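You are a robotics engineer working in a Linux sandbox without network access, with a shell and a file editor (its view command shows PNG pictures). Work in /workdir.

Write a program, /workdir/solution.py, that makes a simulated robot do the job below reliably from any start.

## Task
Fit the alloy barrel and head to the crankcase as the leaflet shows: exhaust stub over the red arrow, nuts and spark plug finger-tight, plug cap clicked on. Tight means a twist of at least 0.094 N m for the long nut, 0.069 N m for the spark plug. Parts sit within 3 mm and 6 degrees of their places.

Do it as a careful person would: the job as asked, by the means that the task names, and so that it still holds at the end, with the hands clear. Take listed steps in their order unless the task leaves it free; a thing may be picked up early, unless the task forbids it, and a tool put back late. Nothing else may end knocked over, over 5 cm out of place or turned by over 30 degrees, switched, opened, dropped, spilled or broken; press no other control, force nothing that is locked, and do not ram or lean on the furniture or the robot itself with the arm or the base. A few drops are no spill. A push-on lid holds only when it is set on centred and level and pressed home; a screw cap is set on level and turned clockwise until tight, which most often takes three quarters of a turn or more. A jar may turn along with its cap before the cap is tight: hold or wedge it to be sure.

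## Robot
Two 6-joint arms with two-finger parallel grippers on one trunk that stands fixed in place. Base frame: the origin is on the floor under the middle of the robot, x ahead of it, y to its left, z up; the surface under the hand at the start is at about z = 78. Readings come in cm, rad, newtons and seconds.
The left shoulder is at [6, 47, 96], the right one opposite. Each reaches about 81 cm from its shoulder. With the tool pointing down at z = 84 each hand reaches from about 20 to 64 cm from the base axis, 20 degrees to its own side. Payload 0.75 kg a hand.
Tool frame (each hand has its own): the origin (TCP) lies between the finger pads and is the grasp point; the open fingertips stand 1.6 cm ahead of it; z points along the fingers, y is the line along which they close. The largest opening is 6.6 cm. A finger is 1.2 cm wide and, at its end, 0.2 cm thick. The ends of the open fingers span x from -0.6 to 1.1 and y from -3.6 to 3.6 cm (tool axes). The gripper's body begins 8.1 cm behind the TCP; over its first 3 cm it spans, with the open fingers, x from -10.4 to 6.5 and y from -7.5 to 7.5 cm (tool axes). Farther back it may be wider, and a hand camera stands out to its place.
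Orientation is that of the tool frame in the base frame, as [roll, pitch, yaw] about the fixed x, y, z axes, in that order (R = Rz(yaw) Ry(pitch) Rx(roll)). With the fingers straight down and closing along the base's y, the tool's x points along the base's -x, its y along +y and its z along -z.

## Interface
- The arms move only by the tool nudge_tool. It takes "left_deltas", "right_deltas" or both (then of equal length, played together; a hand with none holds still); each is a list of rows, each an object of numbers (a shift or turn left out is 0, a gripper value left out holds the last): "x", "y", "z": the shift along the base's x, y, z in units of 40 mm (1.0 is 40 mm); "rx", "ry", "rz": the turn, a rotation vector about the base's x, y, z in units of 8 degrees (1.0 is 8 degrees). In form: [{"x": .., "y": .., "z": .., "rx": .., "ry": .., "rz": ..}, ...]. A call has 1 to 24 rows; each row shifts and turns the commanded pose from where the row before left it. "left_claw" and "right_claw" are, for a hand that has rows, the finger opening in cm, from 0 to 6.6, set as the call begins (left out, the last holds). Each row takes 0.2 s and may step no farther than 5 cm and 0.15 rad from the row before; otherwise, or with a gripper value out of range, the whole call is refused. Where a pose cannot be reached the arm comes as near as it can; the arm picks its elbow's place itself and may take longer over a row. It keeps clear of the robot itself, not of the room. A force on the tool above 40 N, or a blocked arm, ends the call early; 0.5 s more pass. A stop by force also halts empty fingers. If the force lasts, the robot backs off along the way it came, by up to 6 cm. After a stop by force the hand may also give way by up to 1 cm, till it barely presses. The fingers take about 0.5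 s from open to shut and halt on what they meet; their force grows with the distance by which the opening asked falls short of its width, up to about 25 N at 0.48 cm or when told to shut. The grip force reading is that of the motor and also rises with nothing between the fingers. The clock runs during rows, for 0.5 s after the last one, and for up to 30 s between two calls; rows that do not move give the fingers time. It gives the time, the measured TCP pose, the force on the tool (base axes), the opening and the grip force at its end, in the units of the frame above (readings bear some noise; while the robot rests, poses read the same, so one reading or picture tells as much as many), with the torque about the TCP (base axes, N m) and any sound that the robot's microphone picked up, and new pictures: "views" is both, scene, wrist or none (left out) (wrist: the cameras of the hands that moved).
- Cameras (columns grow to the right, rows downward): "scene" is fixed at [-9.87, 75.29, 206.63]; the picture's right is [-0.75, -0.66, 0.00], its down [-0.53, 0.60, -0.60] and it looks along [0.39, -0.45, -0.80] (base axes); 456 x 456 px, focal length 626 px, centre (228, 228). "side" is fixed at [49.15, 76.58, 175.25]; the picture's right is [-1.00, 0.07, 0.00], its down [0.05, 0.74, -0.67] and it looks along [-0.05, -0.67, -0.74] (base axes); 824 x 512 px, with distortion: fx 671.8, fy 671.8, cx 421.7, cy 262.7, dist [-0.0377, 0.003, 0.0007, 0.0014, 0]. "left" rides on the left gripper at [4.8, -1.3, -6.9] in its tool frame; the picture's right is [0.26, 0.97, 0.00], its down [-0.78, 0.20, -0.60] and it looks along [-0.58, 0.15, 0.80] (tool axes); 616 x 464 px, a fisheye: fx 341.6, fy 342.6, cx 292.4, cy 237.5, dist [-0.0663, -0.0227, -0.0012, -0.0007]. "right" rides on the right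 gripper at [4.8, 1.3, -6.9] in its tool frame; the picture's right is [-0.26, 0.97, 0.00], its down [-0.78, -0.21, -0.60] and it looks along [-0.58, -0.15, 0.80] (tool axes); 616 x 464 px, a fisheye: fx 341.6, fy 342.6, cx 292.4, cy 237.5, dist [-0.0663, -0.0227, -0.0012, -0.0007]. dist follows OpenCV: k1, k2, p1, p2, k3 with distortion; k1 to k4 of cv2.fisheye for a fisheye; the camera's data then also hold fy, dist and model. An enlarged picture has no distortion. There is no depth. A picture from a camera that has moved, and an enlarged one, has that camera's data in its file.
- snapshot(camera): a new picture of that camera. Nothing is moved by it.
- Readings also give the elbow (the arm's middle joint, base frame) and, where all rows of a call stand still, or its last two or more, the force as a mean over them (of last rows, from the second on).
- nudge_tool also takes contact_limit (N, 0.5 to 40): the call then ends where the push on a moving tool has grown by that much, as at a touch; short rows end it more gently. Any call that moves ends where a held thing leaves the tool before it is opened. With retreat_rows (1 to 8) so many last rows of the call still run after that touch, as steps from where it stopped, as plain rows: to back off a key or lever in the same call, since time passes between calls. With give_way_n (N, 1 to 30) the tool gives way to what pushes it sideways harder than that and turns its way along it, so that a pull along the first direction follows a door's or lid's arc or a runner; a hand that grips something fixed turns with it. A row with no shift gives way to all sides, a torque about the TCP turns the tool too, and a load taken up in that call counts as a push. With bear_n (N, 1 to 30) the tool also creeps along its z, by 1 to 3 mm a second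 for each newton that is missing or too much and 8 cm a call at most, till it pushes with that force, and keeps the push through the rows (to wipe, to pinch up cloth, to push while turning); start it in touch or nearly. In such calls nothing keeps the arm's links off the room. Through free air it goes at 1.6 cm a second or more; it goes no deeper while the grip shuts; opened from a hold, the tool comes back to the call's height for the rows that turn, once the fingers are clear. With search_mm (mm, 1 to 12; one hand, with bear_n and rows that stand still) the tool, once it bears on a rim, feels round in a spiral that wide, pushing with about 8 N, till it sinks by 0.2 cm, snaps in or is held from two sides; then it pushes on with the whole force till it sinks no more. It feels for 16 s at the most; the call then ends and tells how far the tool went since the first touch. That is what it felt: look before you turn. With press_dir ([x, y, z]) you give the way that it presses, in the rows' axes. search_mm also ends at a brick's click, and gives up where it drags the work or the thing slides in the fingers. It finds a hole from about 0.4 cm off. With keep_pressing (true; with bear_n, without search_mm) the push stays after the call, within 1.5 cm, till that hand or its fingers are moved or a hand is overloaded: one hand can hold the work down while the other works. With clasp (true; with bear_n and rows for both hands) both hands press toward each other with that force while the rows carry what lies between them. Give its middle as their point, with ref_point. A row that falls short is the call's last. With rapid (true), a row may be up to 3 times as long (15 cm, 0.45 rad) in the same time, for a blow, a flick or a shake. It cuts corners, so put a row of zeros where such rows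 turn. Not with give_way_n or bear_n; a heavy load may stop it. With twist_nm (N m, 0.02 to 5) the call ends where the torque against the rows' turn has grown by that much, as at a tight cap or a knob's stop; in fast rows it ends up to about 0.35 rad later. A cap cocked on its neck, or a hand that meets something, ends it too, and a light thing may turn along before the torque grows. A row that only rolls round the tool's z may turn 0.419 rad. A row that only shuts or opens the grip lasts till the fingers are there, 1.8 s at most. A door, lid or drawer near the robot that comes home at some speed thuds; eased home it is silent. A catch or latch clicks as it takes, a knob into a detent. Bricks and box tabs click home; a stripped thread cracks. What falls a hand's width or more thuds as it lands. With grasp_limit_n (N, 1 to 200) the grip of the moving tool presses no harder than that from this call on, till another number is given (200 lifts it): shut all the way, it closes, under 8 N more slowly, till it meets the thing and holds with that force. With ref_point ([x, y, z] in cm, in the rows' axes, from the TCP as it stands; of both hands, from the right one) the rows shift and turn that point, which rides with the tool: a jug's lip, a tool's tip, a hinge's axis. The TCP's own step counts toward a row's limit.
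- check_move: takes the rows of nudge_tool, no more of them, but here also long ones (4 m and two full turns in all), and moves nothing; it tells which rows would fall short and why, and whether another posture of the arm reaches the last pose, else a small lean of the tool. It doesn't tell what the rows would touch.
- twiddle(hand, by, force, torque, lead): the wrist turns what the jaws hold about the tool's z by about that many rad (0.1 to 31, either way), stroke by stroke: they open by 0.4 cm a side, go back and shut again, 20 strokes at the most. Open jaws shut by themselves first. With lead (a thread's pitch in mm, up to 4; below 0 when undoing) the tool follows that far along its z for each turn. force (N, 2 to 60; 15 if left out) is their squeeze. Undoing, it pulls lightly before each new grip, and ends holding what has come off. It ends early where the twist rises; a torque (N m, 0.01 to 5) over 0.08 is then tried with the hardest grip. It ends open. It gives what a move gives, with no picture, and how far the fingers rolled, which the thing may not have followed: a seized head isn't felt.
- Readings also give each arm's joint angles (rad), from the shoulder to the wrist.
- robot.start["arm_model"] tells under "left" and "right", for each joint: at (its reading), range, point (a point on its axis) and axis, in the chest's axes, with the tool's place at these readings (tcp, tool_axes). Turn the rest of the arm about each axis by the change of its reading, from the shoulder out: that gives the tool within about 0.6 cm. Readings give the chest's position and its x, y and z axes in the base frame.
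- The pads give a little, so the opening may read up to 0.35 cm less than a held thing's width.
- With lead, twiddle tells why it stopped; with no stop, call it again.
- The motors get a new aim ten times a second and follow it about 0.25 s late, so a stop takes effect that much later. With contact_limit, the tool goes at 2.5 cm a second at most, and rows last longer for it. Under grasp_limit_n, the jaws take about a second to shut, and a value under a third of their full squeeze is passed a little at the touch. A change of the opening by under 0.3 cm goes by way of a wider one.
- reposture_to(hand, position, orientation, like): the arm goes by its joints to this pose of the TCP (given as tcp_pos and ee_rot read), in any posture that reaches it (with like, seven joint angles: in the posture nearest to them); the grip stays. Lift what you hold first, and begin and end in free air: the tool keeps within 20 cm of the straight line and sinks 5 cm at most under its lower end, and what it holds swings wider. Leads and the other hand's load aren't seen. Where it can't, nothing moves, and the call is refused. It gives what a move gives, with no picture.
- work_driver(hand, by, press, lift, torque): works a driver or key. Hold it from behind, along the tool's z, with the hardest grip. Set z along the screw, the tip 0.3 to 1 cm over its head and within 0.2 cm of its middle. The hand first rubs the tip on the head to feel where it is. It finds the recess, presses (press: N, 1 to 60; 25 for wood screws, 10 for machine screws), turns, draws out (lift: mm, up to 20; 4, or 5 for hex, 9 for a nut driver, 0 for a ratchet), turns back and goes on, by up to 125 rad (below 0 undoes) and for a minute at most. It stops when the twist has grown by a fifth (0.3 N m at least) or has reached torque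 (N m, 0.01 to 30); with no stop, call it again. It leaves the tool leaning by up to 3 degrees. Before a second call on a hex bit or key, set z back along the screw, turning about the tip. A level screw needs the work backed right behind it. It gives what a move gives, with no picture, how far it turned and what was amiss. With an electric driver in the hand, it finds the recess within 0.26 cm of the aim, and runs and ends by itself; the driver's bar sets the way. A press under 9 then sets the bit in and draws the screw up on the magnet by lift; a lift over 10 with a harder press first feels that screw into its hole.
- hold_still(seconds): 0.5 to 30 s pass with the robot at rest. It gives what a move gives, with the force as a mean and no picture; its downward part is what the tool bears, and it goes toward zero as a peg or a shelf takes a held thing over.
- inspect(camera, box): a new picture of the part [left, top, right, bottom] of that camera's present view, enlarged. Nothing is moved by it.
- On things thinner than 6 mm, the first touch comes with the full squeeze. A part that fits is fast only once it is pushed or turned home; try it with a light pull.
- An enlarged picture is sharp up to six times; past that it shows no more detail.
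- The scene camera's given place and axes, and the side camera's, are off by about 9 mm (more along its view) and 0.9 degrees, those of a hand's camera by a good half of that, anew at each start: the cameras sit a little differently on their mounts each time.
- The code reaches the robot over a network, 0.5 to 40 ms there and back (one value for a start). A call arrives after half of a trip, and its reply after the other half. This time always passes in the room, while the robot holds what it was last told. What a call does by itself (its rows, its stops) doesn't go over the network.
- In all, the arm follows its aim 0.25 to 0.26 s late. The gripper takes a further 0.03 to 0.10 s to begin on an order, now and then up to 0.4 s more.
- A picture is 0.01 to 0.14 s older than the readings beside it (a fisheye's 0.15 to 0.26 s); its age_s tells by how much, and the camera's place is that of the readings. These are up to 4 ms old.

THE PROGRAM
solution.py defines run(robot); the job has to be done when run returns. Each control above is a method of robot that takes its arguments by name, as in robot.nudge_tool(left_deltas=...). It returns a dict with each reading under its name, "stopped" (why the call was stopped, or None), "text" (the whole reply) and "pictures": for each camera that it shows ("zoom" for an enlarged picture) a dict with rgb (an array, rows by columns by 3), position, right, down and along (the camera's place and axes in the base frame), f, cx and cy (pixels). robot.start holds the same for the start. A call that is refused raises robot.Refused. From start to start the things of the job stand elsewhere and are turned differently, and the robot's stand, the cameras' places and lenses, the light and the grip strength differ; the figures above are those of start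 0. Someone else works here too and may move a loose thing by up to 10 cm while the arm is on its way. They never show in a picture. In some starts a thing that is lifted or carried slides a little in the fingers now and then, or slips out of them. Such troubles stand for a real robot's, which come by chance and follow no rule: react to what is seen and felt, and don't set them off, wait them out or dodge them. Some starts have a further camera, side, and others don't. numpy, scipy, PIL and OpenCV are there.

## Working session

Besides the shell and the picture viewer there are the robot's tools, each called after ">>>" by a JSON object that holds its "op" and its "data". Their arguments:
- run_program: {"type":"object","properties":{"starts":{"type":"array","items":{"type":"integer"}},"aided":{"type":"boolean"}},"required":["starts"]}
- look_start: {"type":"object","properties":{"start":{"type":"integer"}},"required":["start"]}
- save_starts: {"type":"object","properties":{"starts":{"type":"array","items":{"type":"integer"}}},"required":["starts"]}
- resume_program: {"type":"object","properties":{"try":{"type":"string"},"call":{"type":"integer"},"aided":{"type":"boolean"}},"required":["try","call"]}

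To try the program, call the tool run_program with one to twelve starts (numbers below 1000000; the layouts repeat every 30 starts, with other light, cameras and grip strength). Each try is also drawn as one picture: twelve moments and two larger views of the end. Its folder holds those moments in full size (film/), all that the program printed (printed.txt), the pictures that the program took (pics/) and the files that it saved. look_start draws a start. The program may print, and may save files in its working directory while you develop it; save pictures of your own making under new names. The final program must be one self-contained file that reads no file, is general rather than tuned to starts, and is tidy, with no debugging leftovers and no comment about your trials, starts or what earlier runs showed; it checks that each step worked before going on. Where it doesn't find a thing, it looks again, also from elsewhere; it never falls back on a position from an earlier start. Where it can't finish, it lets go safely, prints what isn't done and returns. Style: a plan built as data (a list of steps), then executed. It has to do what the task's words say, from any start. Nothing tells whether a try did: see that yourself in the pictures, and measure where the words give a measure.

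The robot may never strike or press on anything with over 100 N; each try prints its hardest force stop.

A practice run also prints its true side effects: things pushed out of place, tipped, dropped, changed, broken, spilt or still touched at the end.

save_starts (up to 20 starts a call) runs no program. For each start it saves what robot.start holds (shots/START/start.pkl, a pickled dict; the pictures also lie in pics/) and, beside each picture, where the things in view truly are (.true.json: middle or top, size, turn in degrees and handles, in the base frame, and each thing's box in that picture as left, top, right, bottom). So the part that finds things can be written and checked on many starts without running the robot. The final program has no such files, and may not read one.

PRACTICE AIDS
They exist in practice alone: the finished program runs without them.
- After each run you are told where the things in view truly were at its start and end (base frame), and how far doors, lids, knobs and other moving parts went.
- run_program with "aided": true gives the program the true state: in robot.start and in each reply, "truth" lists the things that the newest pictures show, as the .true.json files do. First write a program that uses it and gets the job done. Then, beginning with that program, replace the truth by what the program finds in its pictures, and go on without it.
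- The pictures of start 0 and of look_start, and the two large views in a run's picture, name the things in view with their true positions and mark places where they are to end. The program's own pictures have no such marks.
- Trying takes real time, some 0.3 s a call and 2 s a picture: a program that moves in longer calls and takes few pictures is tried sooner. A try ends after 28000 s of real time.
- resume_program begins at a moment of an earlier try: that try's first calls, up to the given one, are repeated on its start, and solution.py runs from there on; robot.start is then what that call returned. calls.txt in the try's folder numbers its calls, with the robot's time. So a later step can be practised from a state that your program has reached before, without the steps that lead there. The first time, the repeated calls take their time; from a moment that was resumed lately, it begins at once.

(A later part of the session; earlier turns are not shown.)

```bash
cd /workdir && cat src/k_job.py
```

```text
# ---------------------------------------------------------------- fitting the parts

# A part's place: the kind of thing that it goes on and its pose there; how far above that the two
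# first meet, and at what height in the part; how far above it the fingers let go.
Seat = collections.namedtuple("Seat", "kind base pose entry mouth release")

# A way to turn a part: the fingertips' height over its seat and its width there, the twist (N m) that
# ends it, the angle of a stroke, and the most strokes that it is given.
Twirl = collections.namedtuple("Twirl", "height width twist stroke strokes")

ATTEMPTS = 15           # at each step


class Job:
    """The steps of the job; each one can be taken up again from where it has got to."""

    def __init__(self, robot):
        self.robot = robot
        self.right, self.left = Arm(robot, "right"), Arm(robot, "left")
        self.scene = Scene([self.right, self.left])
        self.sight = Sight(self.scene)
        self.hands = Hands(self.scene, self.sight)
        self.site = None        # where the crankcase has been drawn to

    def calibrate(self):
        for arm in self.scene.arms:
            arm.anchor()
            arm.follow([np.r_[arm.q[0], self.scene.home(arm)[1:5], arm.q[5]]])
        self.sight.calibrate()

    def survey(self):
        """Finds the parts; a small one that is hidden now is looked for again when its turn comes."""
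        self.sight.search(self.scene.parts, rounds=1)
        self.sight.find([part for part in self.scene.parts if part.kind.radius > 2])
        self.scene.surveyed = True
        self.sight.search(self.scene.parts, rounds=2)

    def draw_near(self):
        self.hands.draw_near()
        self.right.jaws(FULL_OPENING)
        self.sight.calibration.marks.clear()
        self.sight.find_board()
        self.sight.find_arrow(self.right)
        for _ in range(5):
            self.sight.sight_mark(self.right, self.scene.engine)
        self.site = self.scene.engine.pose

    def recover(self):
        """After a setback: notes what is lost, frees the hands, and sees whether the engine has moved."""
        scene, engine = self.scene, self.scene.engine
        for arm in scene.arms:
            arm.stay(3)
            thing = None if arm.held and self.hands.has_lost(arm) else arm.held
            if thing is engine or thing and thing.seat and self.gap(thing.seat, arm.tool() @ arm.grip) is not None:
                self.hands.release(arm)
                thing.rest_on(thing.seat and self.base_of(thing.seat))
            elif thing is None and arm.shut:
                arm.jaws(arm.opening + 1.0)
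            scene.back_off(arm)
        if scene.surveyed and engine.pose is not None:
            if self.right.held and self.right.held.kind.weight:
                self.hands.put_down(self.right)
            self.sight.follow_engine(self.right)
            if self.site is not None and not scene.mounted() and (
                    engine.pose is None or apart(self.site, engine.pose)[0] > 1):
                self.draw_near()

    def stand_back(self):
        """Puts down what the hands hold, and takes them away from the work."""
        self.hands.free_hands()
        for arm in self.scene.arms:
            self.scene.back_off(arm)
            self.scene.park(arm)

    def attempt(self, name, action, *arguments):
        """Carries out one step, and takes it up again after setbacks; tells whether it was done."""
        for number in range(ATTEMPTS):
            try:
                if number:
                    self.recover()
                action(self, *arguments)
                return True
            except (Setback, self.robot.Refused) as setback:
                print(f"Setback in '{name}': {setback}")
        return False

    def base_of(self, seat):
        return next(thing for thing in [self.scene.engine] + self.scene.parts if thing.kind is seat.base)

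    def part_for(self, seat):
        """The part meant for a seat; of several alike, the nearest that is still free."""
        parts = [thing for thing in self.scene.parts if thing.kind is seat.kind]
        if not any(thing.seat is seat for thing in parts):
            min((thing for thing in parts if thing.seat is None), key=lambda thing: np.inf if thing.pose is None
                else norm(thing.middle() - self.right.shoulder)).seat = seat
        return next(thing for thing in parts if thing.seat is seat)

    def way_in(self, seat, grip, pinch):
        """Of the turns at which a part fits its seat, the one that suits a grip best; None if none does."""
        scene, ways = self.scene, []
        rise = seat.entry - seat.release + CLEAR - (1.2 if self.right.held else 0.6)
        place = self.base_of(seat).pose @ seat.pose
        for yaw in np.arange(0, 6.2, seat.kind.period if seat.kind.radius > 2 else np.pi / 6):
            tool = place @ flat(0, 0, seat.release + 0.2, yaw) @ inv(grip)
            q = scene.reach(self.right, tool, rise, pinch.width + 0.6, scene.standing(self.part_for(seat)))
            if q is not None and pinch.use == TO_MOUNT:
                ways.append((strain(q), yaw))
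        return turn(EZ * min(ways)[1]) if ways else None

    def gap(self, seat, pose=None):
        """How far above its seat a part is, if it is started on it; else None."""
        pose = self.part_for(seat).pose if pose is None else pose
        if pose is None or self.base_of(seat).pose is None:
            return None
        local = inv(self.base_of(seat).pose @ seat.pose) @ pose
        twist = wrap(yaw_of(local), seat.kind.period) if seat.kind.radius > 2 else 0
        on = norm(local[:2, 3]) < 0.45 and tilt_of(local) < 12 * DEG and abs(twist) < 6 * DEG
        return local[2, 3] if on and -0.6 < local[2, 3] < seat.entry - 0.25 else None

    def look_at_seat(self, seat):
        """Looks for a part on or over its seat, from other sides if need be."""
        arm, part, base = self.right, self.part_for(seat), self.base_of(seat)
        place = base.pose @ seat.pose
        yaws = (0, 20, 40) if seat.kind.period == 60 * DEG else (0,)
        poses = [place @ flat(0, 0, z, yaw * DEG)
                 for z in np.linspace(0, seat.entry, int(seat.entry / 1.2) + 2) for yaw in yaws]
        for attempt in range(3):
            if attempt:
                self.sight.face(arm, apply(place, seat.kind.skin), 20, 30, part)
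            _, fit = self.sight.refit(arm, part, poses, doubt(place, 0.3, 4, 10, 0.6), 0.5)
            if fit:
                part.pose, gap = fit.pose, self.gap(seat, fit.pose)
                if gap is not None and (gap < 0.3 or seat.kind.radius < 2):
                    part.pose = place @ flat(0, 0, max(gap, 0), yaw_of(inv(place) @ fit.pose))
                return part.rest_on(base)
        part.lose()

    def locate(self, base):
        """Measures anew where the engine is, unless the head in the hand hides it, and then the thing
        on it that the next part goes on."""
        engine = self.scene.engine
        _, fit = self.sight.refit(self.right, engine, [engine.pose], doubt(engine.pose, 0.2, 0.3), 0.5)
        if fit:
            engine.pose = fit.pose
        elif not (self.right.held and self.right.held.kind is HEAD):
            raise Setback("the engine is not where it was")
        if self.scene.mounted():
            prior = doubt(base.pose, 0.1, 0.1, height=0.01, about=2 * base.kind.middle)
            nuts = [part for part in self.scene.mounted() if part.kind is NUT and part.carrier is base]
            _, fit = self.sight.refit(self.right, base, [base.pose], prior, 0.15, riders=nuts)
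            if fit and apart(fit.pose, base.pose)[0] < 0.3:
                base.pose = fit.pose

    def insert(self, seat):
        """Lines the part in the right hand up with its seat, and lowers it till it is on."""
        arm, base = self.right, self.base_of(seat)
        way = self.way_in(seat, arm.grip, arm.pinch)

        def aim(lift):
            return base.pose @ seat.pose @ shift(0, 0, lift) @ way @ inv(arm.grip)

        rise = CLEAR - (arm.solve(aim(seat.entry + CLEAR)) is None)
        self.scene.go(arm, arm.solve(aim(seat.entry + rise), 0.05))
        for aside in np.r_[np.zeros((2, 2)), ring(0.13, 4)]:
            way[:2, 3] = aside
            arm.sounds.clear()
            self.hands.check_grip(arm)
            self.locate(base)
            arm.poise(aim(seat.entry + 0.4), 0.05, apply(arm.grip, EZ * seat.mouth), 16)
            if arm.sink(aim(max(seat.entry - 1.0, seat.release))[2, 3]) < min(0.5, seat.entry - seat.release - 0.2):
                return self.work_down(aim(seat.release))
            arm.straight(aim(seat.entry + 1.5))
        self.hands.put_down(arm)
        raise Setback(f"the {seat.kind.name} does not go on")

    def work_down(self, goal):
        """Lowers the right hand to a pose, and tries a little to each side where its load catches."""
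        for aside in ring(0.18, 5)[[0, 2, 4, 1, 3]]:
            left = self.right.sink(goal[2, 3], 12.0)
            if left < 0.5:
                return
            self.right.settle(shift(*aside, left + 0.5) @ goal, 0.08, self.right.grip[:3, 3], 5)
        self.right.sink(goal[2, 3], 12.0)

    def sits(self, seat, within):
        gap = self.gap(seat)
        return gap is not None and gap < within

    def start_on(self, seat, within):
        """Gets a part onto its seat, where the fingers still hold it, unless it is this near to it already."""
        part = self.part_for(seat)
        if part.pose is None and part.last is not None and norm((part.last - self.scene.engine.middle())[:2]) < 12:
            self.look_at_seat(seat)
        if self.right.held is part or not self.sits(seat, within):
            self.hands.fetch(part, lambda grip, pinch: self.way_in(seat, grip, pinch) is not None)
            self.insert(seat)

    def confirm(self, seat, within=0.3):
        """Lets go of a part, and makes sure that it sits on its seat, which may have moved with the engine."""
        if self.right.held:
            self.hands.release(self.right)
        self.look_at_seat(seat)
        if not self.sits(seat, within):
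            self.part_for(seat).lose()
            self.locate(self.base_of(seat))
            self.look_at_seat(seat)
        if not self.sits(seat, within):
            raise Setback(f"the {seat.kind.name} is not on its seat")

    def slide_on(self, seat):
        """Puts a part on the studs. A gasket that hangs on them is taken down by the next part."""
        within = seat.entry if seat.kind in GASKETS else 0.3
        self.start_on(seat, within)
        self.confirm(seat, within)

    def click_on(self, seat):
        arm = self.right
        self.start_on(seat, 0.3 if arm.heard("snap") else -1)
        for push in (12.0, 17.0, 22.0):
            if not arm.heard("snap"):
                arm.sink(arm.tool()[2, 3] - 1.0, push)
        self.confirm(seat)
        if not arm.heard("snap"):
            raise Setback(f"the {seat.kind.name} has not clicked")

    def wind(self, seat, twirl):
        """Turns a part clockwise, stroke by stroke, till it twice resists with a twist; tells whether it did."""
        arm, opening, stops = self.right, twirl.width + 1.0, 0
        rise = seat.kind.height - twirl.height + CLEAR

        def grasp(lift, tool):
            place = self.base_of(seat).pose @ seat.pose @ shift(0, 0, twirl.height + lift)
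            return frame(place[:3, 3], -place[:3, 2], tool[:3, 0]) @ inv(SPINDLE)

        if arm.held:
            self.hands.let_go(arm, opening)
            self.part_for(seat).rest_on(self.base_of(seat))
            arm.straight(grasp(0, arm.tool()))
        else:
            arm.jaws(opening)
            self.scene.go(arm, arm.solve(grasp(rise, arm.leaning(self.scene.engine.middle(), 0, -FLAT)), 0.05))
            self.locate(self.base_of(seat))
            arm.poise(grasp(rise - CLEAR + 1, arm.tool()), 0.15, PAD)
            arm.sink(grasp(0, arm.tool())[2, 3])
        for _ in range(twirl.strokes):
            for lift in (0.1, 0.9, 1.7):
                arm.settle(grasp(lift, arm.tool()), 0.25, PAD, 4)
                if not arm.roll(-twirl.stroke / 2 - arm.q[5], 0.36, 0.25):
                    break
            arm.settle(grasp(0, arm.tool()), 0.1, PAD, 4)
            arm.jaws(0)
            if arm.opening < 0.5:
                raise self.hands.missed(self.part_for(seat), f"the {seat.kind.name} is not on its thread")
            for _ in range(8):
                left = twirl.stroke / 2 - arm.q[5]
                if stops == 2 or left < 0.4:
                    break
                manner = (min(left, 0.69), 0.1) if stops or twirl.stroke < np.pi else (left, 0.34)
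                stops = arm.roll(*manner, twirl.twist) * (stops + 1)
            arm.jaws(opening)
            if stops == 2:
                break
        arm.lift(rise, 5.0)
        return stops == 2

    def screw_on(self, seat, twirl):
        self.start_on(seat, seat.entry)
        self.wind(seat, twirl)
        self.confirm(seat)

    def tighten(self, seat, twirl):
        self.start_on(seat, seat.entry)
        if not self.wind(seat, twirl):
            raise Setback(f"the {seat.kind.name} does not come tight")


FLAT = np.pi / 3
NUT_SEATS = [Seat(NUT, CRANKCASE, shift(*stud, 19.0), 1.1, 0, 0.5) for stud in STUDS[[0, 2, 1, 3]]]
PLUG_SEAT = Seat(PLUG, HEAD, shift(0, 0, 0.6), 1.2, 0, 0.3)
PLAN = [
    ("learn the errors of the arms", Job.calibrate),
    ("find the parts", Job.survey),
    ("draw the crankcase within reach", Job.draw_near),
    ("fit the base gasket", Job.slide_on, Seat(BASE_GASKET, CRANKCASE, shift(0, 0, 10.8), 9.3, 0, 5.8)),
    ("fit the barrel", Job.slide_on, Seat(BARREL, CRANKCASE, shift(0, 0, 9.7), 9.2, 1.2, 0)),
    ("fit the head gasket", Job.slide_on, Seat(HEAD_GASKET, CRANKCASE, shift(0, 0, 17.7), 2.4, 0, 0.8)),
    ("fit the head", Job.slide_on, Seat(HEAD, CRANKCASE, shift(0, 0, 17.8), 2.3, 0, 0)),
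    *[("run a long nut down", Job.screw_on, seat, Twirl(2.3, 1.4, 0.1, 5 * FLAT, 7)) for seat in NUT_SEATS],
    *[("tighten a long nut", Job.tighten, seat, Twirl(2.3, 1.4, twist, 2 * FLAT, 5))
      for twist in (0.1, 0.2) for seat in NUT_SEATS],
    ("screw the spark plug in", Job.screw_on, PLUG_SEAT, Twirl(3.5, 1.0, 0.1, 5 * FLAT, 7)),
    ("tighten the spark plug", Job.tighten, PLUG_SEAT, Twirl(2.2, 1.6, 0.18, 2 * FLAT, 5)),
    ("click the plug cap on", Job.click_on, Seat(CAP, PLUG, shift(0, 0, 3.2), 3.2, 0, 0)),
    ("take the hands clear", Job.stand_back),
]


def run(robot):
    job = Job(robot)
    for number, step in enumerate(PLAN):
        if not job.attempt(*step):
            job.attempt(*PLAN[-1])
            print("Not done:", "; ".join(name for name, *_ in PLAN[number:-1]))
            return
    print("The top end is fitted.")
```

```bash
cd /workdir && cat src/i_sight.py
```

```text
# ---------------------------------------------------------------- looking

SWEEP = 17.0            # radius of the patch of table that one picture searches
LIKELY = np.array([50.0, 0, BOARD_TOP])     # the middle of where the arms can work


class Sight:
    """Finds things with the hands' cameras, and measures where they are."""

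    def __init__(self, scene):
        self.scene = scene
        self.calibration = Calibration(scene.arms)
        self.woods = {}                                 # arm -> the board's tint in its camera
        self.postures = {arm: [arm.q] for arm in scene.arms}    # those calibrated so far

    def screens(self, eye, point, radius, *but):
        """The shapes and poses of what may stand between an eye and a ball round a point."""
        placed = [(thing.kind, thing.pose) for thing in self.scene.standing(self.scene.board, *but)]
        placed += [(arm.held.kind, arm.tool() @ arm.grip) for arm in self.scene.arms
                   if arm.held and arm.held not in but]
        sight = np.linspace(eye, point, 25)
        screens = [(kind.shape, pose) for kind, pose in placed
                   if norm(sight - apply(pose, kind.middle), axis=1).min() < kind.size + radius]
        if self.scene.board.pose is not None:
            screens.append((WORKPLACE.shape, shift(0, 0, -0.3) @ self.scene.board.pose))
        return screens

    def viewpoints(self, arm, point, near, far, count=12, roll=1.0):
        """Some free postures from which an arm's camera looks down on a point, past the fingers."""
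        gaze, found = unit([-0.34, 0.12 * arm.outward, 0.94]), []
        for *angles, distance in self.scene.chance.uniform([-0.4, -roll, -0.5, near],
                                                           [1.2, roll, 0.5, far], (2500, 4)):
            pose = arm.leaning(point, *angles)
            if pose[2, :3] @ gaze < -0.66:
                q = arm.solve(pose @ shift(-arm.eye()[:3, 3] - gaze * distance))
                if (q is not None and abs(q[3]) < 1.2 and q[4] > 0.5 and arm.tool(q)[2, 3] > BOARD_TOP + 11
                        and self.scene.clearance(arm, q) > 3):
                    found.append(q)
                    if len(found) == count:
                        break
        return found

    def in_view(self, arm, q, points, *but):
        """Which of the points a posture would show in one picture."""
        tool, middle = arm.tool(q), points.mean(axis=0)
        eye = (tool @ arm.eye())[:3, 3]
        shown = norm(np.cross(points - middle, unit(middle - eye)), axis=1) < SWEEP
        for shape, pose in self.screens(eye, middle, SWEEP, *but) + [(fingers(arm.opening), tool)]:
            shown &= ~shape.hides(apply(inv(pose), points), apply(inv(pose), eye), grow=0.2)
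        return shown

    def face(self, arm, points, near, far, *but):
        """Takes a camera to where it sees most of these points; tells which they are."""
        postures = self.viewpoints(arm, points.mean(axis=0), near, far)
        if not postures:
            return np.zeros(len(points), bool)
        self.scene.go(arm, max(postures, key=lambda q: self.in_view(arm, q, points, *but).mean()
                               - 0.04 * norm(q - arm.q)))
        return self.in_view(arm, arm.q, points, *but)

    # -- finding

    def ground(self):
        """Points all over where things may be."""
        if self.scene.board.pose is None:
            return level_grid((30, -45), (72, 45), 3, BOARD_TOP).reshape(-1, 3)
        points = level_grid((-17, -69), (23, 47), 3, 0.3).reshape(-1, 3)
        return apply(self.scene.board.pose, points[WORKPLACE.shape.gap(points + EZ * 2) > 0.4])

    def search(self, wanted, arm=None, slop=0.0, rounds=3):
        """Looks the table over, from where they were last and from new sides, till all are found."""
        for round_number in range(rounds):
            if round_number and self.scene.surveyed:
                self.search_engine([thing for thing in wanted if thing.pose is None and thing.last is not None])
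            unseen = self.ground()
            for _ in range(16):
                missing = [thing for thing in wanted if thing.pose is None]
                if not missing or len(unseen) == 0:
                    break
                focus = LIKELY - 40 * EY if missing[0].last is None else missing[0].last
                patches = norm(unseen - unseen[:, None], axis=2) < SWEEP - 2
                patch = np.flatnonzero(patches[np.argmax(patches @ np.exp(-norm(unseen - focus, axis=1) / 30))])
                looker = arm or self.scene.nearest_arms(unseen[patch].mean(axis=0))[0]
                shown = self.face(looker, unseen[patch], 34, 46)
                view = looker.look(unseen[patch].mean(axis=0), SWEEP + 2) if shown.any() else None
                if view:
                    self.identify(looker, view, missing, slop, round_number > 0)
                unseen = np.delete(unseen, patch[shown] if shown.mean() > 0.2 else patch, axis=0)

    def search_engine(self, missing):
        """Looks for things that have fallen on top of the engine."""
        arm, engine = self.scene.arms[0], self.scene.engine
        for thing in missing if engine.pose is not None else ():
            top = apply(engine.pose, at_height(ring(5, 8), STUD_TOP))
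            view = arm.look(top, 7) if self.face(arm, top, 26, 36, engine).any() else None
            if view and thing.kind.radius < 2:
                self.identify(arm, view, [thing], 0.0, True, top[0, 2] - 1.5)
            elif view:
                self.examine(arm, [thing], thing.kind, top.mean(axis=0) + thing.kind.middle, 0.0, True, True)

    def find(self, wanted, arm=None, slop=0.0):
        self.search(wanted, arm, slop)
        for thing in wanted:
            if thing.pose is None:
                raise Setback(f"the {thing.kind.name} is nowhere to be seen")

    def unexplained(self, arm, view, colour):
        """The pixels of a colour that lie over the free part of the table and on no known thing like it."""
        wood, board = self.woods[arm], self.scene.board.pose
        mask = coloured(view, wood, colour)
        known = view.screens + [(thing.kind.shape, thing.pose) for thing in self.scene.standing(self.scene.board)
                                if colour in ("metal", thing.kind.colour)]
        solids = [apply(pose, solid) for shape, pose in known for solid in shape.solids]
        if board is not None:
            solids += [apply(board, solid) for solid in FIXTURES.solids if solid[:, 2].max() > 2]
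            mask &= covered(view, [apply(board, at_height(rectangle(21.5, 60, centre=(2.5, -11)), 0))])
            if colour == "metal":
                mask &= (covered(view, [apply(board, at_height(rectangle(*BOARD_HALF - 0.7), 0))])
                         | (tints(view)[..., 2] > wood[2] - 0.25))
        return mask & (cv2.dilate(covered(view, solids).astype(np.uint8), np.ones((13, 13))) == 0)

    def identify(self, arm, view, missing, slop, thorough, level=BOARD_TOP):
        """Looks at each patch of a picture that might be a missing thing, and goes nearer when in doubt."""
        doubtful = []
        for kind in sorted({thing.kind for thing in missing}, key=lambda kind: -kind.size):
            for point in blobs(view, self.unexplained(arm, view, kind.colour), kind, level)[:6]:
                fit = self.examine(arm, missing, kind, point, slop, thorough, False)
                if fit and merit(fit) > (0.3 if thorough else 0.45):
                    doubtful.append((-merit(fit), kind, apply(fit.pose, min(1, 2 / kind.height) * kind.middle)))
        for _, kind, point in sorted(doubtful, key=lambda entry: entry[0]):
            if self.unaccounted(missing, kind, point + EZ, point):
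                looker = arm if slop else self.scene.nearest_arms(point)[0]
                self.face(looker, point + at_height(ring(kind.radius, 8), 0.3), 22 + kind.size, 36 + kind.size)
                self.examine(looker, missing, kind, point, slop, True, True)

    def unaccounted(self, missing, kind, eye, point):
        """A missing thing of a kind, unless a known one lies on the line of sight to a point."""
        known = [other.middle() for other in self.scene.standing() if other.kind is kind]
        if any(norm(np.cross(point - middle, unit(point - eye))) < 1.2 for middle in known):
            return None
        return next((thing for thing in missing if thing.kind is kind and thing.pose is None), None)

    def examine(self, arm, missing, kind, point, slop, thorough, near):
        """Notes a missing thing's pose if an enlarged picture of a point shows it; else gives the best fit."""
        thing = self.unaccounted(missing, kind, (arm.tool() @ arm.eye())[:3, 3], point)
        view = thing and arm.look(point + EZ * 6 * (kind is CRANKCASE), 1.2 * kind.size + 1)
        if view is None:
            return None
        fit, leans = self.best_fit(view, thing, point, slop, thorough)
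        rival = {BARREL: HEAD, HEAD: BARREL}.get(kind)
        if rival and merit(self.best_fit(view, Thing(rival), point, slop, False)[0]) > merit(fit):
            return None
        if not self.convinces(arm, view, kind, fit) or leans and not near:
            return fit
        thing.pose = fit.pose if slop else self.scene.settled(kind, fit.pose)
        return None

    def best_fit(self, view, thing, point, slop, thorough):
        """The best fit of a thing near a point, however it rests; tells also whether it leans."""
        kind, levels = thing.kind, self.scene.levels(thing.kind, point)
        screens = self.screens(view.pose[:3, 3], point, kind.size, thing)
        fit = recognise(view, kind, point, levels, slop, screens)
        if merit(fit) < 0.85 and (thorough or not slop and abs(self.scene.inside_board(point)) < kind.size + 1):
            leaning = recognise(view, kind, point, levels, slop, screens, leaning=True)
            if worth(leaning) > worth(fit) + 0.12:
                return leaning, True
        return fit, False

    def convinces(self, arm, view, kind, fit):
        """Whether most of a fitted thing is in view, lies on edges, has its colour and has room there."""
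        whole = len(kind.shape.outline(apply(inv(fit.pose), view.pose[:3, 3]))[0])
        patch = covered(view, [apply(fit.pose, solid) for solid in kind.shape.solids])
        sunk = self.scene.board.pose is not None and kind.radius < 2 and WORKPLACE.shape.gap(
            self.scene.on_board(apply(fit.pose, [kind.middle])))[0] < 0.25
        return (merit(fit) > kind.fair and fit.count > 0.5 * whole and not sunk
                and coloured(view, self.woods[arm], kind.colour)[patch].mean() > 0.15)

    def find_arrow(self, arm):
        """Turns the crankcase's pose, which looks alike after half a turn, so that -y is the arrow's side."""
        engine = self.scene.engine
        for side in (-1, 1) * 3:
            patch = apply(engine.pose, at_height(ring(0.3, 8, (0, 5.35 * side)), PLATE_TOP + 0.25))
            view = arm.look(patch, 3) if self.face(arm, patch, 28, 42).all() else None
            for colour, arrow_side in (("red", side), ("blue", -side)) if view else ():
                if from_above(view, coloured(view, self.woods[arm], colour), patch[None]).mean() > 0.7:
                    engine.pose = engine.pose @ turn(EZ * np.pi * (arrow_side > 0))
                    return
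        raise Setback("the red arrow is not to be seen")

    def find_stub(self, barrel):
        """Turns the barrel's pose to the one of its four sides that has the stub, or alone may have it."""
        sides = [turn(EZ * quarters * np.pi / 2) for quarters in range(4)]
        for attempt in range(10):
            arm = self.scene.nearest_arms(barrel.middle())[attempt // 4 % 2]
            side = barrel.pose @ sides[attempt % len(sides)] @ shift(-0.4 * EY)
            self.face(arm, apply(side, STUB.edges[:, :3]), 26, 40)
            view, fit = self.refit(arm, barrel, [barrel.pose], doubt(barrel.pose, 0.3, 1), 1.0)
            if fit:
                screens = self.screens(view.pose[:3, 3], barrel.middle(), BARREL.size, barrel)
                signs = [stub_sign(view, fit.pose @ side, screens) for side in sides]
                sides = [side for side, sign in zip(sides, signs) if sign == max(signs)]
            if len(sides) == 1:
                barrel.pose = barrel.pose @ sides[0]
                return
        barrel.lose()
        raise Setback("the exhaust stub is not to be seen")

    # -- measuring

    def refit(self, arm, thing, poses, prior, reach, riders=None, **manner):
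        """Takes a picture of where a thing should be; gives it, and the fit if that is good. The
        crankcase is fitted with these riders, or else with all that is on it."""
        if riders is None:
            riders = self.scene.mounted() if thing is self.scene.engine else []
        kind = self.scene.assembly(thing, riders) if riders else thing.kind
        view = arm.look(apply(poses[0], kind.skin), reach + 0.3)
        if view is None:
            return None, None
        screens = self.screens(view.pose[:3, 3], apply(poses[0], kind.middle), kind.size, thing, *riders)
        fit = refit(view, kind, poses, prior, reach, screens, **manner)
        return view, fit if merit(fit) > kind.fair - 0.08 and fit.count > 35 else None

    def relocate(self, arm, thing, poses, settled, reach):
        """Finds a standing thing anew near one of some poses; tells whether it could."""
        kind = thing.kind
        view, fit = self.refit(arm, thing, poses, resting_doubt(kind, poses[0], 0.1, settled), reach,
                               leaning=not settled)
        if view and kind not in (CRANKCASE, BARREL) and thing.carrier is None and not (fit and merit(fit) > 0.78):
            other, _ = self.best_fit(view, thing, thing.middle(), 0.0, True)
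            if self.convinces(arm, view, kind, other) and not (fit and worth(fit) > worth(other) - 0.1):
                fit = other
        if fit:
            thing.pose = self.scene.settled(kind, fit.pose)
        return fit is not None

    def measure(self, arm, thing, reach=1.0):
        """Tells whether a thing is still about in its place, and notes where exactly."""
        pose = thing.pose
        twists = [0, 10, -10, 25, -25] if thing.kind.period or tilt_of(pose) > 0.3 else [0]
        return self.relocate(arm, thing, [spun(pose, twist * DEG, thing.middle()) for twist in twists],
                             self.scene.settled(thing.kind, pose) is not pose, reach)

    def follow_engine(self, arm):
        """Looks from farther off where the engine stands now."""
        engine = self.scene.engine
        for reach in (1.0, 5.0, 11.0, 11.0):
            self.face(arm, apply(engine.pose, CRANKCASE.skin), 30 + reach, 40 + reach, engine, *self.scene.mounted())
            if self.measure(arm, engine, reach):
                return
        if self.scene.mounted():
            raise Setback("the engine is not to be seen")
        engine.lose()

    def measure_grip(self, arm):
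        """Finds how a thing sits in the fingers; tells whether it could."""
        pinch = shift(0.2, 0, TIP - 0.2)
        slips = itertools.product((0, 10, -10, 22, -22, 38, -38), (0, 13, -13, 28, -28))
        poses = [arm.tool() @ pinch @ turn(EY * pitch * DEG) @ inv(pinch) @ arm.grip @ turn(EZ * twist * DEG)
                 for pitch, twist in sorted(slips, key=lambda slip: norm(slip, 1))[:23]]
        prior = doubt(LYING @ arm.grip, 0.4, 5, 8, 0.15, apply(inv(arm.grip), pinch[:3, 3]))
        _, fit = self.refit(arm, arm.held, poses, prior, 0.8, level=False)
        if fit:
            arm.grip = inv(arm.tool()) @ fit.pose
        return fit is not None

    # -- calibrating

    def sight_fingers(self, arm):
        """Learns how the camera sits on the hand from how it sees the fingers."""
        for opening in (2.0, 6.0):
            arm.jaws(opening)
            view, shape, fits = arm.look(apply(arm.tool(), [0.4, 0, 1]), 4.5), fingers(arm.opening), []
            view.pose, view.screens = arm.eye(), []
            for depth in (-1, -0.5, 0, 0.5, 1):
                pose, _ = slide_onto(view, shape, shift(depth * view.pose[:3, 2]), 1.6, 0.06)
                fit = fit_shape([view], shape, pose, doubt(pose, 0.5, 0.6), 0.2)
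                fits.append(fit_shape([view], shape, fit.pose, doubt(pose, 0.5, 0.6), 0.06))
            if max(map(merit, fits)) < 0.68:
                return False
            self.calibration.note(arm, view, max(fits, key=merit))
            self.calibration.solve()
        return True

    def sight_mark(self, arm, thing):
        """Learns from how a thing looks from a posture unlike the earlier ones; tells whether it was seen."""
        done, calibration = self.postures[arm], self.calibration
        postures = self.viewpoints(arm, apply(thing.pose, 0.6 * thing.kind.middle), 26, 45, 40, roll=2.9)
        if not postures:
            return False
        self.scene.go(arm, max(postures, key=lambda q: norm((q - done) * [3, 3, 3, 1.5, 1.5, 1], axis=1).min()))
        reach = 5.0 if len(done) < 5 or not calibration.has_seen(arm, thing) else 1.5
        poses = [thing.pose @ pose_of(self.scene.chance.normal(0, [0.4] * 3 + [2 * DEG] * 3) * min(k, 1))
                 for k in range(6)]
        view, fit = self.refit(arm, thing, poses, doubt(thing.pose, 2, 5), reach, level=False)
        if fit and merit(fit) > thing.kind.fair and fit.count > 80:
            done.append(arm.q)
            calibration.note(arm, view, fit, thing)
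            calibration.solve()
        return fit is not None

    def overview(self, arm):
        """A wide picture of an arm's half of the table."""
        middle = LIKELY + [-3, 13 * arm.outward - 4, 0]
        self.face(arm, middle + at_height(ring(12, 12), 0), 44, 52)
        view = arm.look(middle, 32)
        if view is None:
            raise Setback("the table is out of view")
        self.woods[arm] = wood_tint(view)
        return view

    def calibrate(self):
        """Learns the errors of both arms' readings, and finds the board."""
        scene = self.scene
        gaskets = [thing for thing in scene.parts if thing.kind in GASKETS]
        right, left = scene.arms
        for arm, marks, shared in ((left, gaskets, []), (right, [scene.engine], gaskets[:1])):
            arm.jaws(FULL_OPENING)
            self.identify(arm, self.overview(arm), [mark for mark in marks if mark.pose is None], 3.0, False)
            self.find(marks, arm, slop=3.0)
            fingers_seen = self.sight_fingers(arm)
            for number in range(24):
                count = len(self.postures[arm])
                if count > 10 and fingers_seen:
                    break
                choice = marks + shared * (count > 5)
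                mark = choice[number % len(choice)]
                if not self.sight_mark(arm, mark) and not self.sight_mark(arm, mark) and mark in marks:
                    mark.lose()
                    self.calibration.marks.pop(mark, None)
                    self.find([mark], arm, slop=3.0)
                fingers_seen = fingers_seen or self.sight_fingers(arm)
            else:
                raise Setback(f"the {arm.side} arm's errors could not be learnt")
        self.find_board()

    def find_board(self):
        """Finds the board; if it has slid since it was last found, so have the parts on it."""
        scene, before = self.scene, self.scene.board.pose
        views = [self.overview(arm) for arm in scene.arms]
        pose = board_in(views, [self.woods[arm] for arm in scene.arms])
        if pose is None or before is not None and apart(before, pose)[0] > 8:
            raise Setback("the parts board is not to be seen")
        if before is not None and max(np.divide(apart(before, pose), (0.6, 0.02))) > 1:
            for part in scene.standing(scene.board, scene.engine):
                if scene.inside_board(part.middle()) > 0:
                    part.pose = pose @ inv(before) @ part.pose
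        scene.board.pose = pose
```

```bash
cd /workdir && cat src/h_recognise.py; cat tools/seg.sh; cat exp/dev.py; cat exp/r1.py
```

```text
# ---------------------------------------------------------------- recognising things in a picture

FINGER_GREY = np.array([-0.13, -0.22, -1.09])       # the fingers' tint, against the wood's
COLOURS = {             # ranges of red over green, green over blue and brightness, against the wood's
    "wood": ((-0.06, 0.06), (-0.09, 0.09), (-0.7, 0.5)),
    "brass": ((-0.08, 0.16), (0.12, 1.2), (-1.3, 1)),
    "copper": ((0.1, 0.45), (-0.04, 0.35), (-1, 1)),
    "red": ((0.42, 2), (-0.4, 0.1), (-2.5, 1)),
    "green": ((-1, -0.3), (-0.1, 0.25), (-1, 1)),
    "blue": ((-0.8, -0.25), (-0.75, -0.36), (-1.5, 1)),
    "metal": ((-0.24, -0.06), (-0.38, -0.13), (-1.2, 1)),
}


def tints(view):
    """For each pixel, the logarithms of red over green, green over blue, and green."""
    red, green, blue = np.log(cv2.GaussianBlur(view.rgb.astype(np.float32), (0, 0), 1.2) + 8).T
    return np.array([red - green, green - blue, green]).T


def wood_tint(view):
    """The tint that a camera gives to the board; the grey fingers show what colour cast it has."""
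    (shape, tool), seen = view.screens[0], tints(view)
    tint = np.median(seen[covered(view, [apply(tool, solid) for solid in shape.solids])], axis=0) - FINGER_GREY
    near = norm((seen - tint) * [1, 1, 0.1], axis=2) < 0.05
    return np.median(seen[near], axis=0) if near.mean() > 0.01 else tint


def coloured(view, wood, colour):
    low, high = np.transpose(COLOURS[colour]) + wood
    return cv2.inRange(tints(view), low, high) > 0


def covered(view, solids):
    """The pixels on which these convex solids (lists of corners) lie."""
    mask, back = np.zeros(view.rgb.shape[:2], np.uint8), inv(view.pose)
    for corners in solids:
        pairs = (corners[:, None] + corners).reshape(-1, 3) / 2
        ahead = pairs[apply(back, pairs)[:, 2] > 1]
        if len(ahead) > 2:
            cv2.fillConvexPoly(mask, cv2.convexHull(view.project(ahead).astype(np.int32)), 1)
    return mask > 0


def level_grid(low, high, step, z):
    x, y = np.meshgrid(np.arange(low[0], high[0], step), np.arange(low[1], high[1], step), indexing="ij")
    return np.dstack([x, y, np.full_like(x, z)])


def from_above(view, mask, grid):
    """A mask of the picture, laid on a level grid of points."""
    return cv2.remap(mask.astype(np.float32), view.project(grid).astype(np.float32), None, cv2.INTER_LINEAR)


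def board_in(views, woods):
    """The board's pose: the rectangle of its size that holds most wood, then fitted by its edges."""
    grid = level_grid((10, -80), (90, 80), 0.5, BOARD_TOP)
    wood = np.max([from_above(view, coloured(view, tint, "wood"), grid)
                   for view, tint in zip(views, woods)], axis=0)
    fits = []
    for yaw in np.arange(-8, 9, 2) * DEG:
        corners = apply(flat(40, 75, 0, yaw), at_height(rectangle(*2 * BOARD_HALF), 0))
        stencil = cv2.fillConvexPoly(np.zeros((81, 151), np.float32), corners[:, 1::-1].round().astype(int), 1)
        filled = cv2.filter2D(wood, -1, stencil / stencil.sum(), borderType=cv2.BORDER_CONSTANT)
        best = grid[filled > filled.max() - 0.003].mean(axis=0)
        fits.append((filled.max(), flat(*best, yaw)))
    filled, pose = max(fits, key=lambda fit: fit[0])
    for reach in (1.6, 0.5):
        pose = fit_shape(views, WORKPLACE.shape, pose, doubt(pose, 1, 0.01, 2, 0.005), reach).pose
    return pose if filled > 0.4 else None


def blobs(view, mask, kind, level):
    """Points, at the height of a thing that rests on a level, where a mask has a patch of its size."""
    step, width = (0.2, 0.5) if kind.radius < 2 else (0.5, 0.45 * kind.radius)
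    height = level + (1.0 if kind is CRANKCASE else 0.6 * kind.height)
    middle = view.on_level(view.size / 2, height)[0]
    grid = level_grid(middle - 36, middle + 36, step, height)
    share = cv2.GaussianBlur(from_above(view, mask, grid), (0, 0), width / step)
    span = int(1.5 * min(kind.size, 6) / step) | 1
    peaks = (share > 0.2) & (share == cv2.dilate(share, np.ones((span, span))))
    points = []
    for point in grid[peaks][np.argsort(-share[peaks])]:
        if all(norm(point - other) > 0.8 * kind.size for other in points):
            points.append(point)
    return points


def resting_doubt(kind, pose, slop, settled=True):
    """How well a pose is known when a thing lies flat, or may lean on something."""
    tilt, height = (0.5, 0.03) if settled else (8, 0.4)
    yaw = 15 if kind.period or tilt_of(pose) > 0.3 else 0.1
    return doubt(pose, 0.5 + slop, tilt + 1.2 * slop, yaw, height + 0.5 * slop, kind.middle)


def merit(fit):
    return fit.share - 3 / (fit.count + 10)


def worth(fit):
    """A fit's merit, and a reward for explaining many edges; for choosing among fits to one picture."""
    return merit(fit) + 0.3 * math.log(fit.count + 1)


def guesses(kind, leaning):
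    """Poses, about its foot point, in which a thing might rest flat or lean on something."""
    small = kind.radius < 2
    rests = kind.rests
    if leaning and small:
        rests = [shift(0, 0, kind.middle[2] * abs(math.cos(tilt)) + 0.6 * math.sin(tilt)) @ turn(EX * tilt)
                 @ shift(-kind.middle) for tilt in np.array([25, 50, 72, 108]) * DEG]
    elif leaning:
        rests = [turn([*axis, 0]) for tilt in (7, 20) for axis in ring(tilt * DEG, 8 if tilt > 10 else 4)]
    for rest in rests:
        period = kind.period if tilt_of(rest) < 0.01 or not small else 2 * np.pi
        for yaw in np.arange(0, period or 0.1, (15 if small or leaning else 10) * DEG):
            yield turn(EZ * yaw) @ rest


def gaps_to(screens, points):
    """How far each point lies outside some placed shapes."""
    return np.min([np.full(len(points), np.inf)]
                  + [shape.gap(apply(inv(pose), points)) for shape, pose in screens], axis=0)


def landed(kind, pose, ray, screens):
    """The pose, moved along a ray to where the thing just touches what bears it."""
    depths = np.arange(-3, 2, 0.1)
    points = (apply(pose, kind.skin) + depths[:, None, None] * ray).reshape(-1, 3)
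    free = gaps_to(screens, points).reshape(len(depths), -1).min(axis=1) > 0.32
    return shift(ray * min(depths[:-1][free[:-1] & ~free[1:]], key=abs, default=0)) @ pose


def polish(view, kind, pose, prior, widths, screens, leaning):
    """Fits a thing within ever narrower bands. A small one that leans is kept in touch with what
    bears it, since a picture tells little of its distance."""
    fit = Fit(pose)
    for width in widths:
        hold = np.zeros(6)
        if leaning and kind.radius < 2:
            ray = unit(apply(fit.pose, kind.middle) - view.pose[:3, 3])
            pose = fit.pose = landed(kind, fit.pose, ray, screens)
            hold = 100 * np.r_[ray @ pose[:3, :3], np.cross(kind.middle, ray @ pose[:3, :3])]
        fit = fit_shape([view], kind.shape, fit.pose, prior + np.outer(hold, hold), width, screens, pose)
    return fit


def recognise(view, kind, point, levels, slop, screens, leaning=False):
    """The best fit of a kind of thing near the line of sight to a point; slop (cm) is how far off
    the camera's pose may put it."""
    pixel, tried = view.project(point), []
    for level, guess in itertools.product(levels, guesses(kind, leaning)):
        anchor = apply(guess, EZ * PLATE_TOP if kind is CRANKCASE else kind.middle)
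        pose = shift(view.on_level(pixel, level + anchor[2])[0] - anchor) @ guess
        tried.append(slide_onto(view, kind.shape, pose, 0.6 * kind.size, 0.05 + 0.035 * kind.size,
                                True, screens))
    widths = 0.2 + 0.06 * kind.size, 0.1 + 0.02 * kind.size
    fits = [polish(view, kind, pose, resting_doubt(kind, pose, slop, not leaning), widths, screens, leaning)
            for pose, _ in sorted(tried, key=lambda entry: -entry[1])[:4 + 2 * len(levels)]]
    return max(fits, key=lambda fit: worth(fit) + 0.5 * np.clip(
        gaps_to(screens, apply(fit.pose, kind.skin)).min() + 0.15 + slop, -0.4, 0))


def stub_sign(view, pose, screens):
    """1 if a picture shows the stub of a barrel with this pose, -1 if it shows none there, else 0."""
    if len(view.outline(STUB, pose, screens)[0]) < 40:
        return 0
    score = merit(fit_shape([view], STUB, pose, doubt(pose, 0.05, 0.5), 0.2, screens))
    return int(score > 0.62) - int(score < 0.35)


def refit(view, kind, poses, prior, reach, screens, level=True, leaning=False):
    """The best fit from some likely poses, each as it is and slid by up to reach cm onto edges."""
    fits, widths = [], (0.15 + 0.015 * kind.size * min(reach, 2), 0.1)
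    for pose in poses:
        slid, _ = slide_onto(view, kind.shape, pose, reach, 0.04 + 0.01 * kind.size + 0.03 * reach, level, screens)
        for start in [slid] + [pose] * int(apart(pose, slid)[0] > 0.1):
            fits.append(polish(view, kind, start, prior, widths, screens, leaning))
        best = max(fits, key=lambda fit: worth(fit) - 0.3 * apart(fit.pose, poses[0])[1])
        if merit(best) > 0.85 and apart(best.pose, pose)[1] < 0.08:
            break
    return best
# seg.sh run from to
awk -F'[][ ]' -v a=$2 -v b=$3 '$2>=a && $2<=b' /workdir/runs/$1/log.txt | grep -v "stops so far: [0-9]*, the hardest at [0-9]* N$" | sed -E 's/(copper head|base) gasket/\1/; s/ +/ /g; s/\[ /[/g; s/ \]/]/g; s/ z\[[0-9., ]*\]//' | cut -c1-${W:-170}
import pickle,os,time,glob,traceback
np.set_printoptions(suppress=True,linewidth=200,precision=2)
class Proxy:
    def __init__(s,r): s.r=r;s.n=0;s.start=r.start;s.Refused=r.Refused;s.truth=r.start.get('truth',[]);s.t=r.start['t']
    def __getattr__(s,k):
        def f(**a):
            if time.time()-T0>LIMIT+300: raise RuntimeError('time')
            s.n+=1
            try: o=getattr(s.r,k)(**a)
            except s.Refused as e: log('  REFUSED',k,e);raise
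            s.t=o.get('t',s.t)
            if o.get('truth') and k=='inspect': s.truth=o['truth']
            tx=[l for l in o['text'].split('\n') if l and not l.startswith(('left_','right_','t:','chest','truth'))] if k not in('inspect','snapshot') else []
            if (o.get('stopped') and 'torque grew' not in o['stopped']) or k not in('nudge_tool','inspect','snapshot','reposture_to') or any('joints allow' not in l and 'stopped' not in l for l in tx): log(' ',k,{x:y for x,y in a.items() if 'deltas' not in x},'|'.join(l for l in tx if 'joints allow' not in l)[:600])
            return o
        return f
LOGF=open('log.txt','w')
def log(*a): print(f'[{P.n} {P.t:.0f}s]',*a,file=LOGF,flush=True)
def pp(kind,T): return f'{apply(T,kind.middle)} y{yaw_of(T)/DEG:.1f} t{tilt_of(T)/DEG:.1f}'
def tru(kind,T):
    c=[t for t in P.truth if t['name']==kind.name]
    if not c: return ''
    t=min(c,key=lambda t:norm(t['centre']-apply(T,kind.middle)));return f"| true {t['centre']} y{t.get('yaw')} t{t.get('tilt')} z{t.get('foot_top_z')}"
def keep(view,items,tag,**more):
    img=view.rgb.copy()
    for sh,po in items:
        for p in view.outline(sh,po)[1]: cv2.circle(img,tuple(np.round(p*16).astype(int)),16,(255,0,255),-1,cv2.LINE_AA,4)
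    cv2.putText(img,f'{P.n} {tag}',(5,22),0,.7,(255,255,0),2);cv2.imwrite(f'o_{P.n:04d}.jpg',img[...,::-1])
    pickle.dump((dict(n=P.n,jpg=cv2.imencode('.jpg',view.rgb,[cv2.IMWRITE_JPEG_QUALITY,97,cv2.IMWRITE_JPEG_SAMPLING_FACTOR,cv2.IMWRITE_JPEG_SAMPLING_FACTOR_444])[1],f=view.f,cx=view.centre[0]+.5,cy=view.centre[1]+.5,pose=view.pose,tag=tag,fit=[po for _,po in items],truth=P.truth,**more)),VIEWS);VIEWS.flush()
VIEWS=open('views.pkl','wb');LAST={}
def patch(cls,name):
    old=getattr(cls,name)
    def deco(f): setattr(cls,name,lambda *a,**k:f(old,*a,**k))
    return deco
_refit=refit
def refit(*a,**k):
    LAST['kind']=a[1];LAST['screens']=a[5];LAST['fit']=_refit(*a,**k);return LAST['fit']
@patch(Sight,'refit')
def _(old,s,arm,thing,poses,*a,**k):
    v,f=old(s,arm,thing,poses,*a,**k)
    if v is None: log('   refit',thing.kind.name,'out of view');return v,f
    g=LAST['fit'];held=arm.held is thing;K=thing.kind;R=arm.tool()[:3,:3] if held else np.eye(3)
    keep(v,[(LAST['kind'].shape,g.pose)],f'{K.name} {merit(g):.2f}',kind=K.name,tool=arm.tool(),w=arm.opening,held=held,start=poses[0])
    log('   grip' if held else '   refit',arm.side[0],K.name,f'm{merit(g):.2f} n{g.count}','' if f else 'BAD','d',(apply(g.pose,K.middle)-apply(poses[0],K.middle))@R,(turn_of(g.pose@inv(poses[0]))@R/DEG).round(1),pp(K,g.pose),tru(K,g.pose),f'w{arm.opening}' if held else '')
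    return v,f
@patch(Sight,'convinces')
def _(old,s,arm,v,K,g):
    r=old(s,arm,v,K,g);keep(v,[(K.shape,g.pose)],f'? {K.name} {merit(g):.2f} {r}',kind=K.name,tool=arm.tool(),w=arm.opening,wood=s.woods[arm]);log('   examine',arm.side[0],K.name,f'm{merit(g):.2f} n{g.count}',r,pp(K,g.pose),tru(K,g.pose));return r
@patch(Sight,'identify')
def _(old,s,arm,v,missing,*a):
    keep(v,[],'sweep',tool=arm.tool(),w=arm.opening,wood=s.woods[arm],board=s.scene.board.pose);log('  sweep',arm.side[0],v.on_level(v.size/2,79.2)[0],[t.kind.name for t in missing]);return old(s,arm,v,missing,*a)
@patch(Hands,'approach')
def _(old,s,arm,thing,pinch):
    ck();log(' PICK',arm.side,thing.kind.name,pp(thing.kind,thing.pose),f'lean {180-tilt_of(thing.pose@pinch.pose)/DEG:.0f} use {pinch.use} cost {pinch.cost:.1f}');return old(s,arm,thing,pinch)
@patch(Hands,'release')
def _(old,s,arm,*a):
    log(' RELEASE',arm.held.kind.name,pp(arm.held.kind,arm.tool()@arm.grip),'w',arm.opening,'F',arm.force);return old(s,arm,*a)
@patch(Arm,'settle')
def _(old,s,pose,within=.06,point=(0,0,0),*a,**k):
    n=P.n;r=old(s,pose,within,point,*a,**k);log('   settle',r,P.n-n,apply(s.tool(),point)-apply(pose,point),(turn_of(s.tool()@inv(pose))/DEG).round(1));return r
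@patch(Arm,'sink')
def _(old,s,*a,**k):
    T=s.tool();r=old(s,*a,**k);log('   sink left',round(r,2),'moved',(s.tool()-T)[:3,3],(turn_of(s.tool()@inv(T))/DEG).round(1),'F',s.force);return r
@patch(Job,'insert')
def _(old,s,seat,*a):
    ck();log(' INSERT',seat.kind.name);return old(s,seat,*a)
@patch(Sight,'sight_fingers')
def _(old,s,arm):
    r=old(s,arm);log('   fingers',arm.side,r,arm.errors[9:12],arm.errors[12:]/DEG);return r
@patch(Arm,'roll')
def _(old,s,by,*a,**k):
    q=s.q[5];m=s.torque[2];r=old(s,by,*a,**k)
    if by>0 or r: log(f'   roll {q:.2f}>{s.q[5]:.2f}','STOP' if r else '','lag',round(s.lead()[5]*1000),'Mz',f'{m}/{s.torque[2]}','w',s.opening,'tip',round(apply(inv(LAST['job'].scene.engine.pose)@s.tool(),EZ*TIP)[2],2))
    return r
@patch(Arm,'anchor')
def _(old,s):
    q,was=s.q,s.adrift;old(s)
    if was and (s.adrift or np.abs(s.q-q).max()>.012): log('   anchor',s.side,s.adrift,((s.q-q)*1000).round())
@patch(Sight,'find_stub')
def _(old,s,b):
    y=yaw_of(b.pose);old(s,b);log('   stub',round(wrap(yaw_of(b.pose)-y)/DEG),pp(BARREL,b.pose),tru(BARREL,b.pose))
@patch(Sight,'find_board')
def _(old,s):
    old(s);t=[t for t in P.truth if 'board' in t['name']];log('   BOARD',s.scene.board.pose[:2,3],round(yaw_of(s.scene.board.pose)/DEG,1),t and (t[0]['centre'],t[0]['yaw']+90))
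def _ids(): return {**{k.name:k for k in PARTS+[CRANKCASE,WORKPLACE]},'robot':P,**{f'seat{i}':s[2] for i,s in reversed(list(enumerate(PLAN))) if len(s)>2}}
def ck():
    I={id(v):k for k,v in _ids().items()}
    class Pk(pickle.Pickler):
        def persistent_id(s,o): return I.get(id(o)) or ('cls:'+o.__name__ if isinstance(o,type) and globals().get(o.__name__) is o else None)
    with open(f'ck_{P.n:04d}.pkl','wb') as f: Pk(f).dump((LAST['job'],LAST['step'],P.n))
def begin(robot):
    global P
    P=Proxy(robot)
    if robot.start['t']>0:
        I=_ids()
        class Un(pickle.Unpickler):
            def persistent_load(s,k): return globals()[k[4:]] if k.startswith('cls:') else I[k]
        job,step,P.n=Un(open(open('/workdir/resume.txt').read().strip(),'rb')).load()
        if os.path.exists('/workdir/fix.py'): exec(open('/workdir/fix.py').read(),globals(),dict(job=job))
        for a in job.scene.arms:
            q=a.q
            if 'left_tcp_pos' in robot.start: a.take(robot.start);log('resumed',a.side,(a.q-q)*1000)
    else: job,step=Job(P),0
    for a in job.scene.arms: a.lens={**a.lens,'rgb':a.lens['rgb'][:,:,:0]}
    LAST.update(job=job,step=step);return job,step
def end(): log('cpu',round(time.process_time()))
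_print=print
def print(*a,**k):
    if not k: log('!!',*a)
    _print(*a,**k)
@patch(Job,'recover')
def _(old,s):
    ck();log(' RECOVER');return old(s)
def steps(job,first,last,recover=False):
    for i in range(first,last):
        LAST['step']=i;ck();log('STEP',i,PLAN[i][0],'cpu',round(time.process_time()))
        if recover and i==first: job.attempt('recover',Job.recover)
        if not job.attempt(*PLAN[i]): _print('FAILED',i,PLAN[i][0]);return False
        if i==0: log([(a.errors[:6]/DEG).round(1) for a in job.scene.arms],pp(WORKPLACE,job.scene.board.pose))
        if time.time()-T0>LIMIT: _print('TIME',i);return False
    LAST['step']=last;ck();_print('DONE');return True
T0=time.time();LIMIT=6000
ATTEMPTS=7
def run(robot):
    job,step=begin(robot)
    try: steps(job,step,len(PLAN))
    except Exception: log(traceback.format_exc());_print(traceback.format_exc()[-600:])
    end()
```

```bash
cd /workdir && grep -n "Setback\|STEP" runs/046_start472/log.txt | head -30
```

```text
1:[0 0s] STEP 0 learn the errors of the arms cpu 2
31:[106 191s] STEP 1 find the parts cpu 8
91:[248 380s] STEP 2 draw the crankcase within reach cpu 76
97:[266 406s] !! Setback in 'draw the crankcase within reach': the right arm was stopped in row 2 (right hand): the held thing left the tool; the commanded pose is now the measured one
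161:[454 683s] !! Setback in 'draw the crankcase within reach': the alloy barrel is nowhere to be seen
220:[636 944s] !! Setback in 'draw the crankcase within reach': the alloy barrel is nowhere to be seen
268:[799 1173s] STEP 3 fit the base gasket cpu 222
282:[836 1212s] STEP 4 fit the barrel cpu 223
300:[887 1271s] STEP 5 fit the head gasket cpu 228
325:[947 1338s] STEP 6 fit the head cpu 231
341:[977 1369s] STEP 7 run a long nut down cpu 232
377:[1048 1479s] STEP 8 run a long nut down cpu 234
413:[1126 1595s] STEP 9 run a long nut down cpu 237
449:[1193 1705s] STEP 10 run a long nut down cpu 239
485:[1271 1827s] STEP 11 tighten a long nut cpu 241
500:[1297 1863s] STEP 12 tighten a long nut cpu 242
512:[1315 1884s] STEP 13 tighten a long nut cpu 243
526:[1341 1915s] STEP 14 tighten a long nut cpu 244
540:[1366 1945s] STEP 15 tighten a long nut cpu 245
550:[1385 1964s] STEP 16 tighten a long nut cpu 246
560:[1403 1983s] STEP 17 tighten a long nut cpu 247
570:[1421 2002s] STEP 18 tighten a long nut cpu 248
595:[1565 2121s] STEP 19 screw the spark plug in cpu 249
640:[1699 2292s] STEP 20 tighten the spark plug cpu 253
654:[1756 2347s] STEP 21 click the plug cap on cpu 254
681:[1839 2440s] STEP 22 take the hands clear cpu 257
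```

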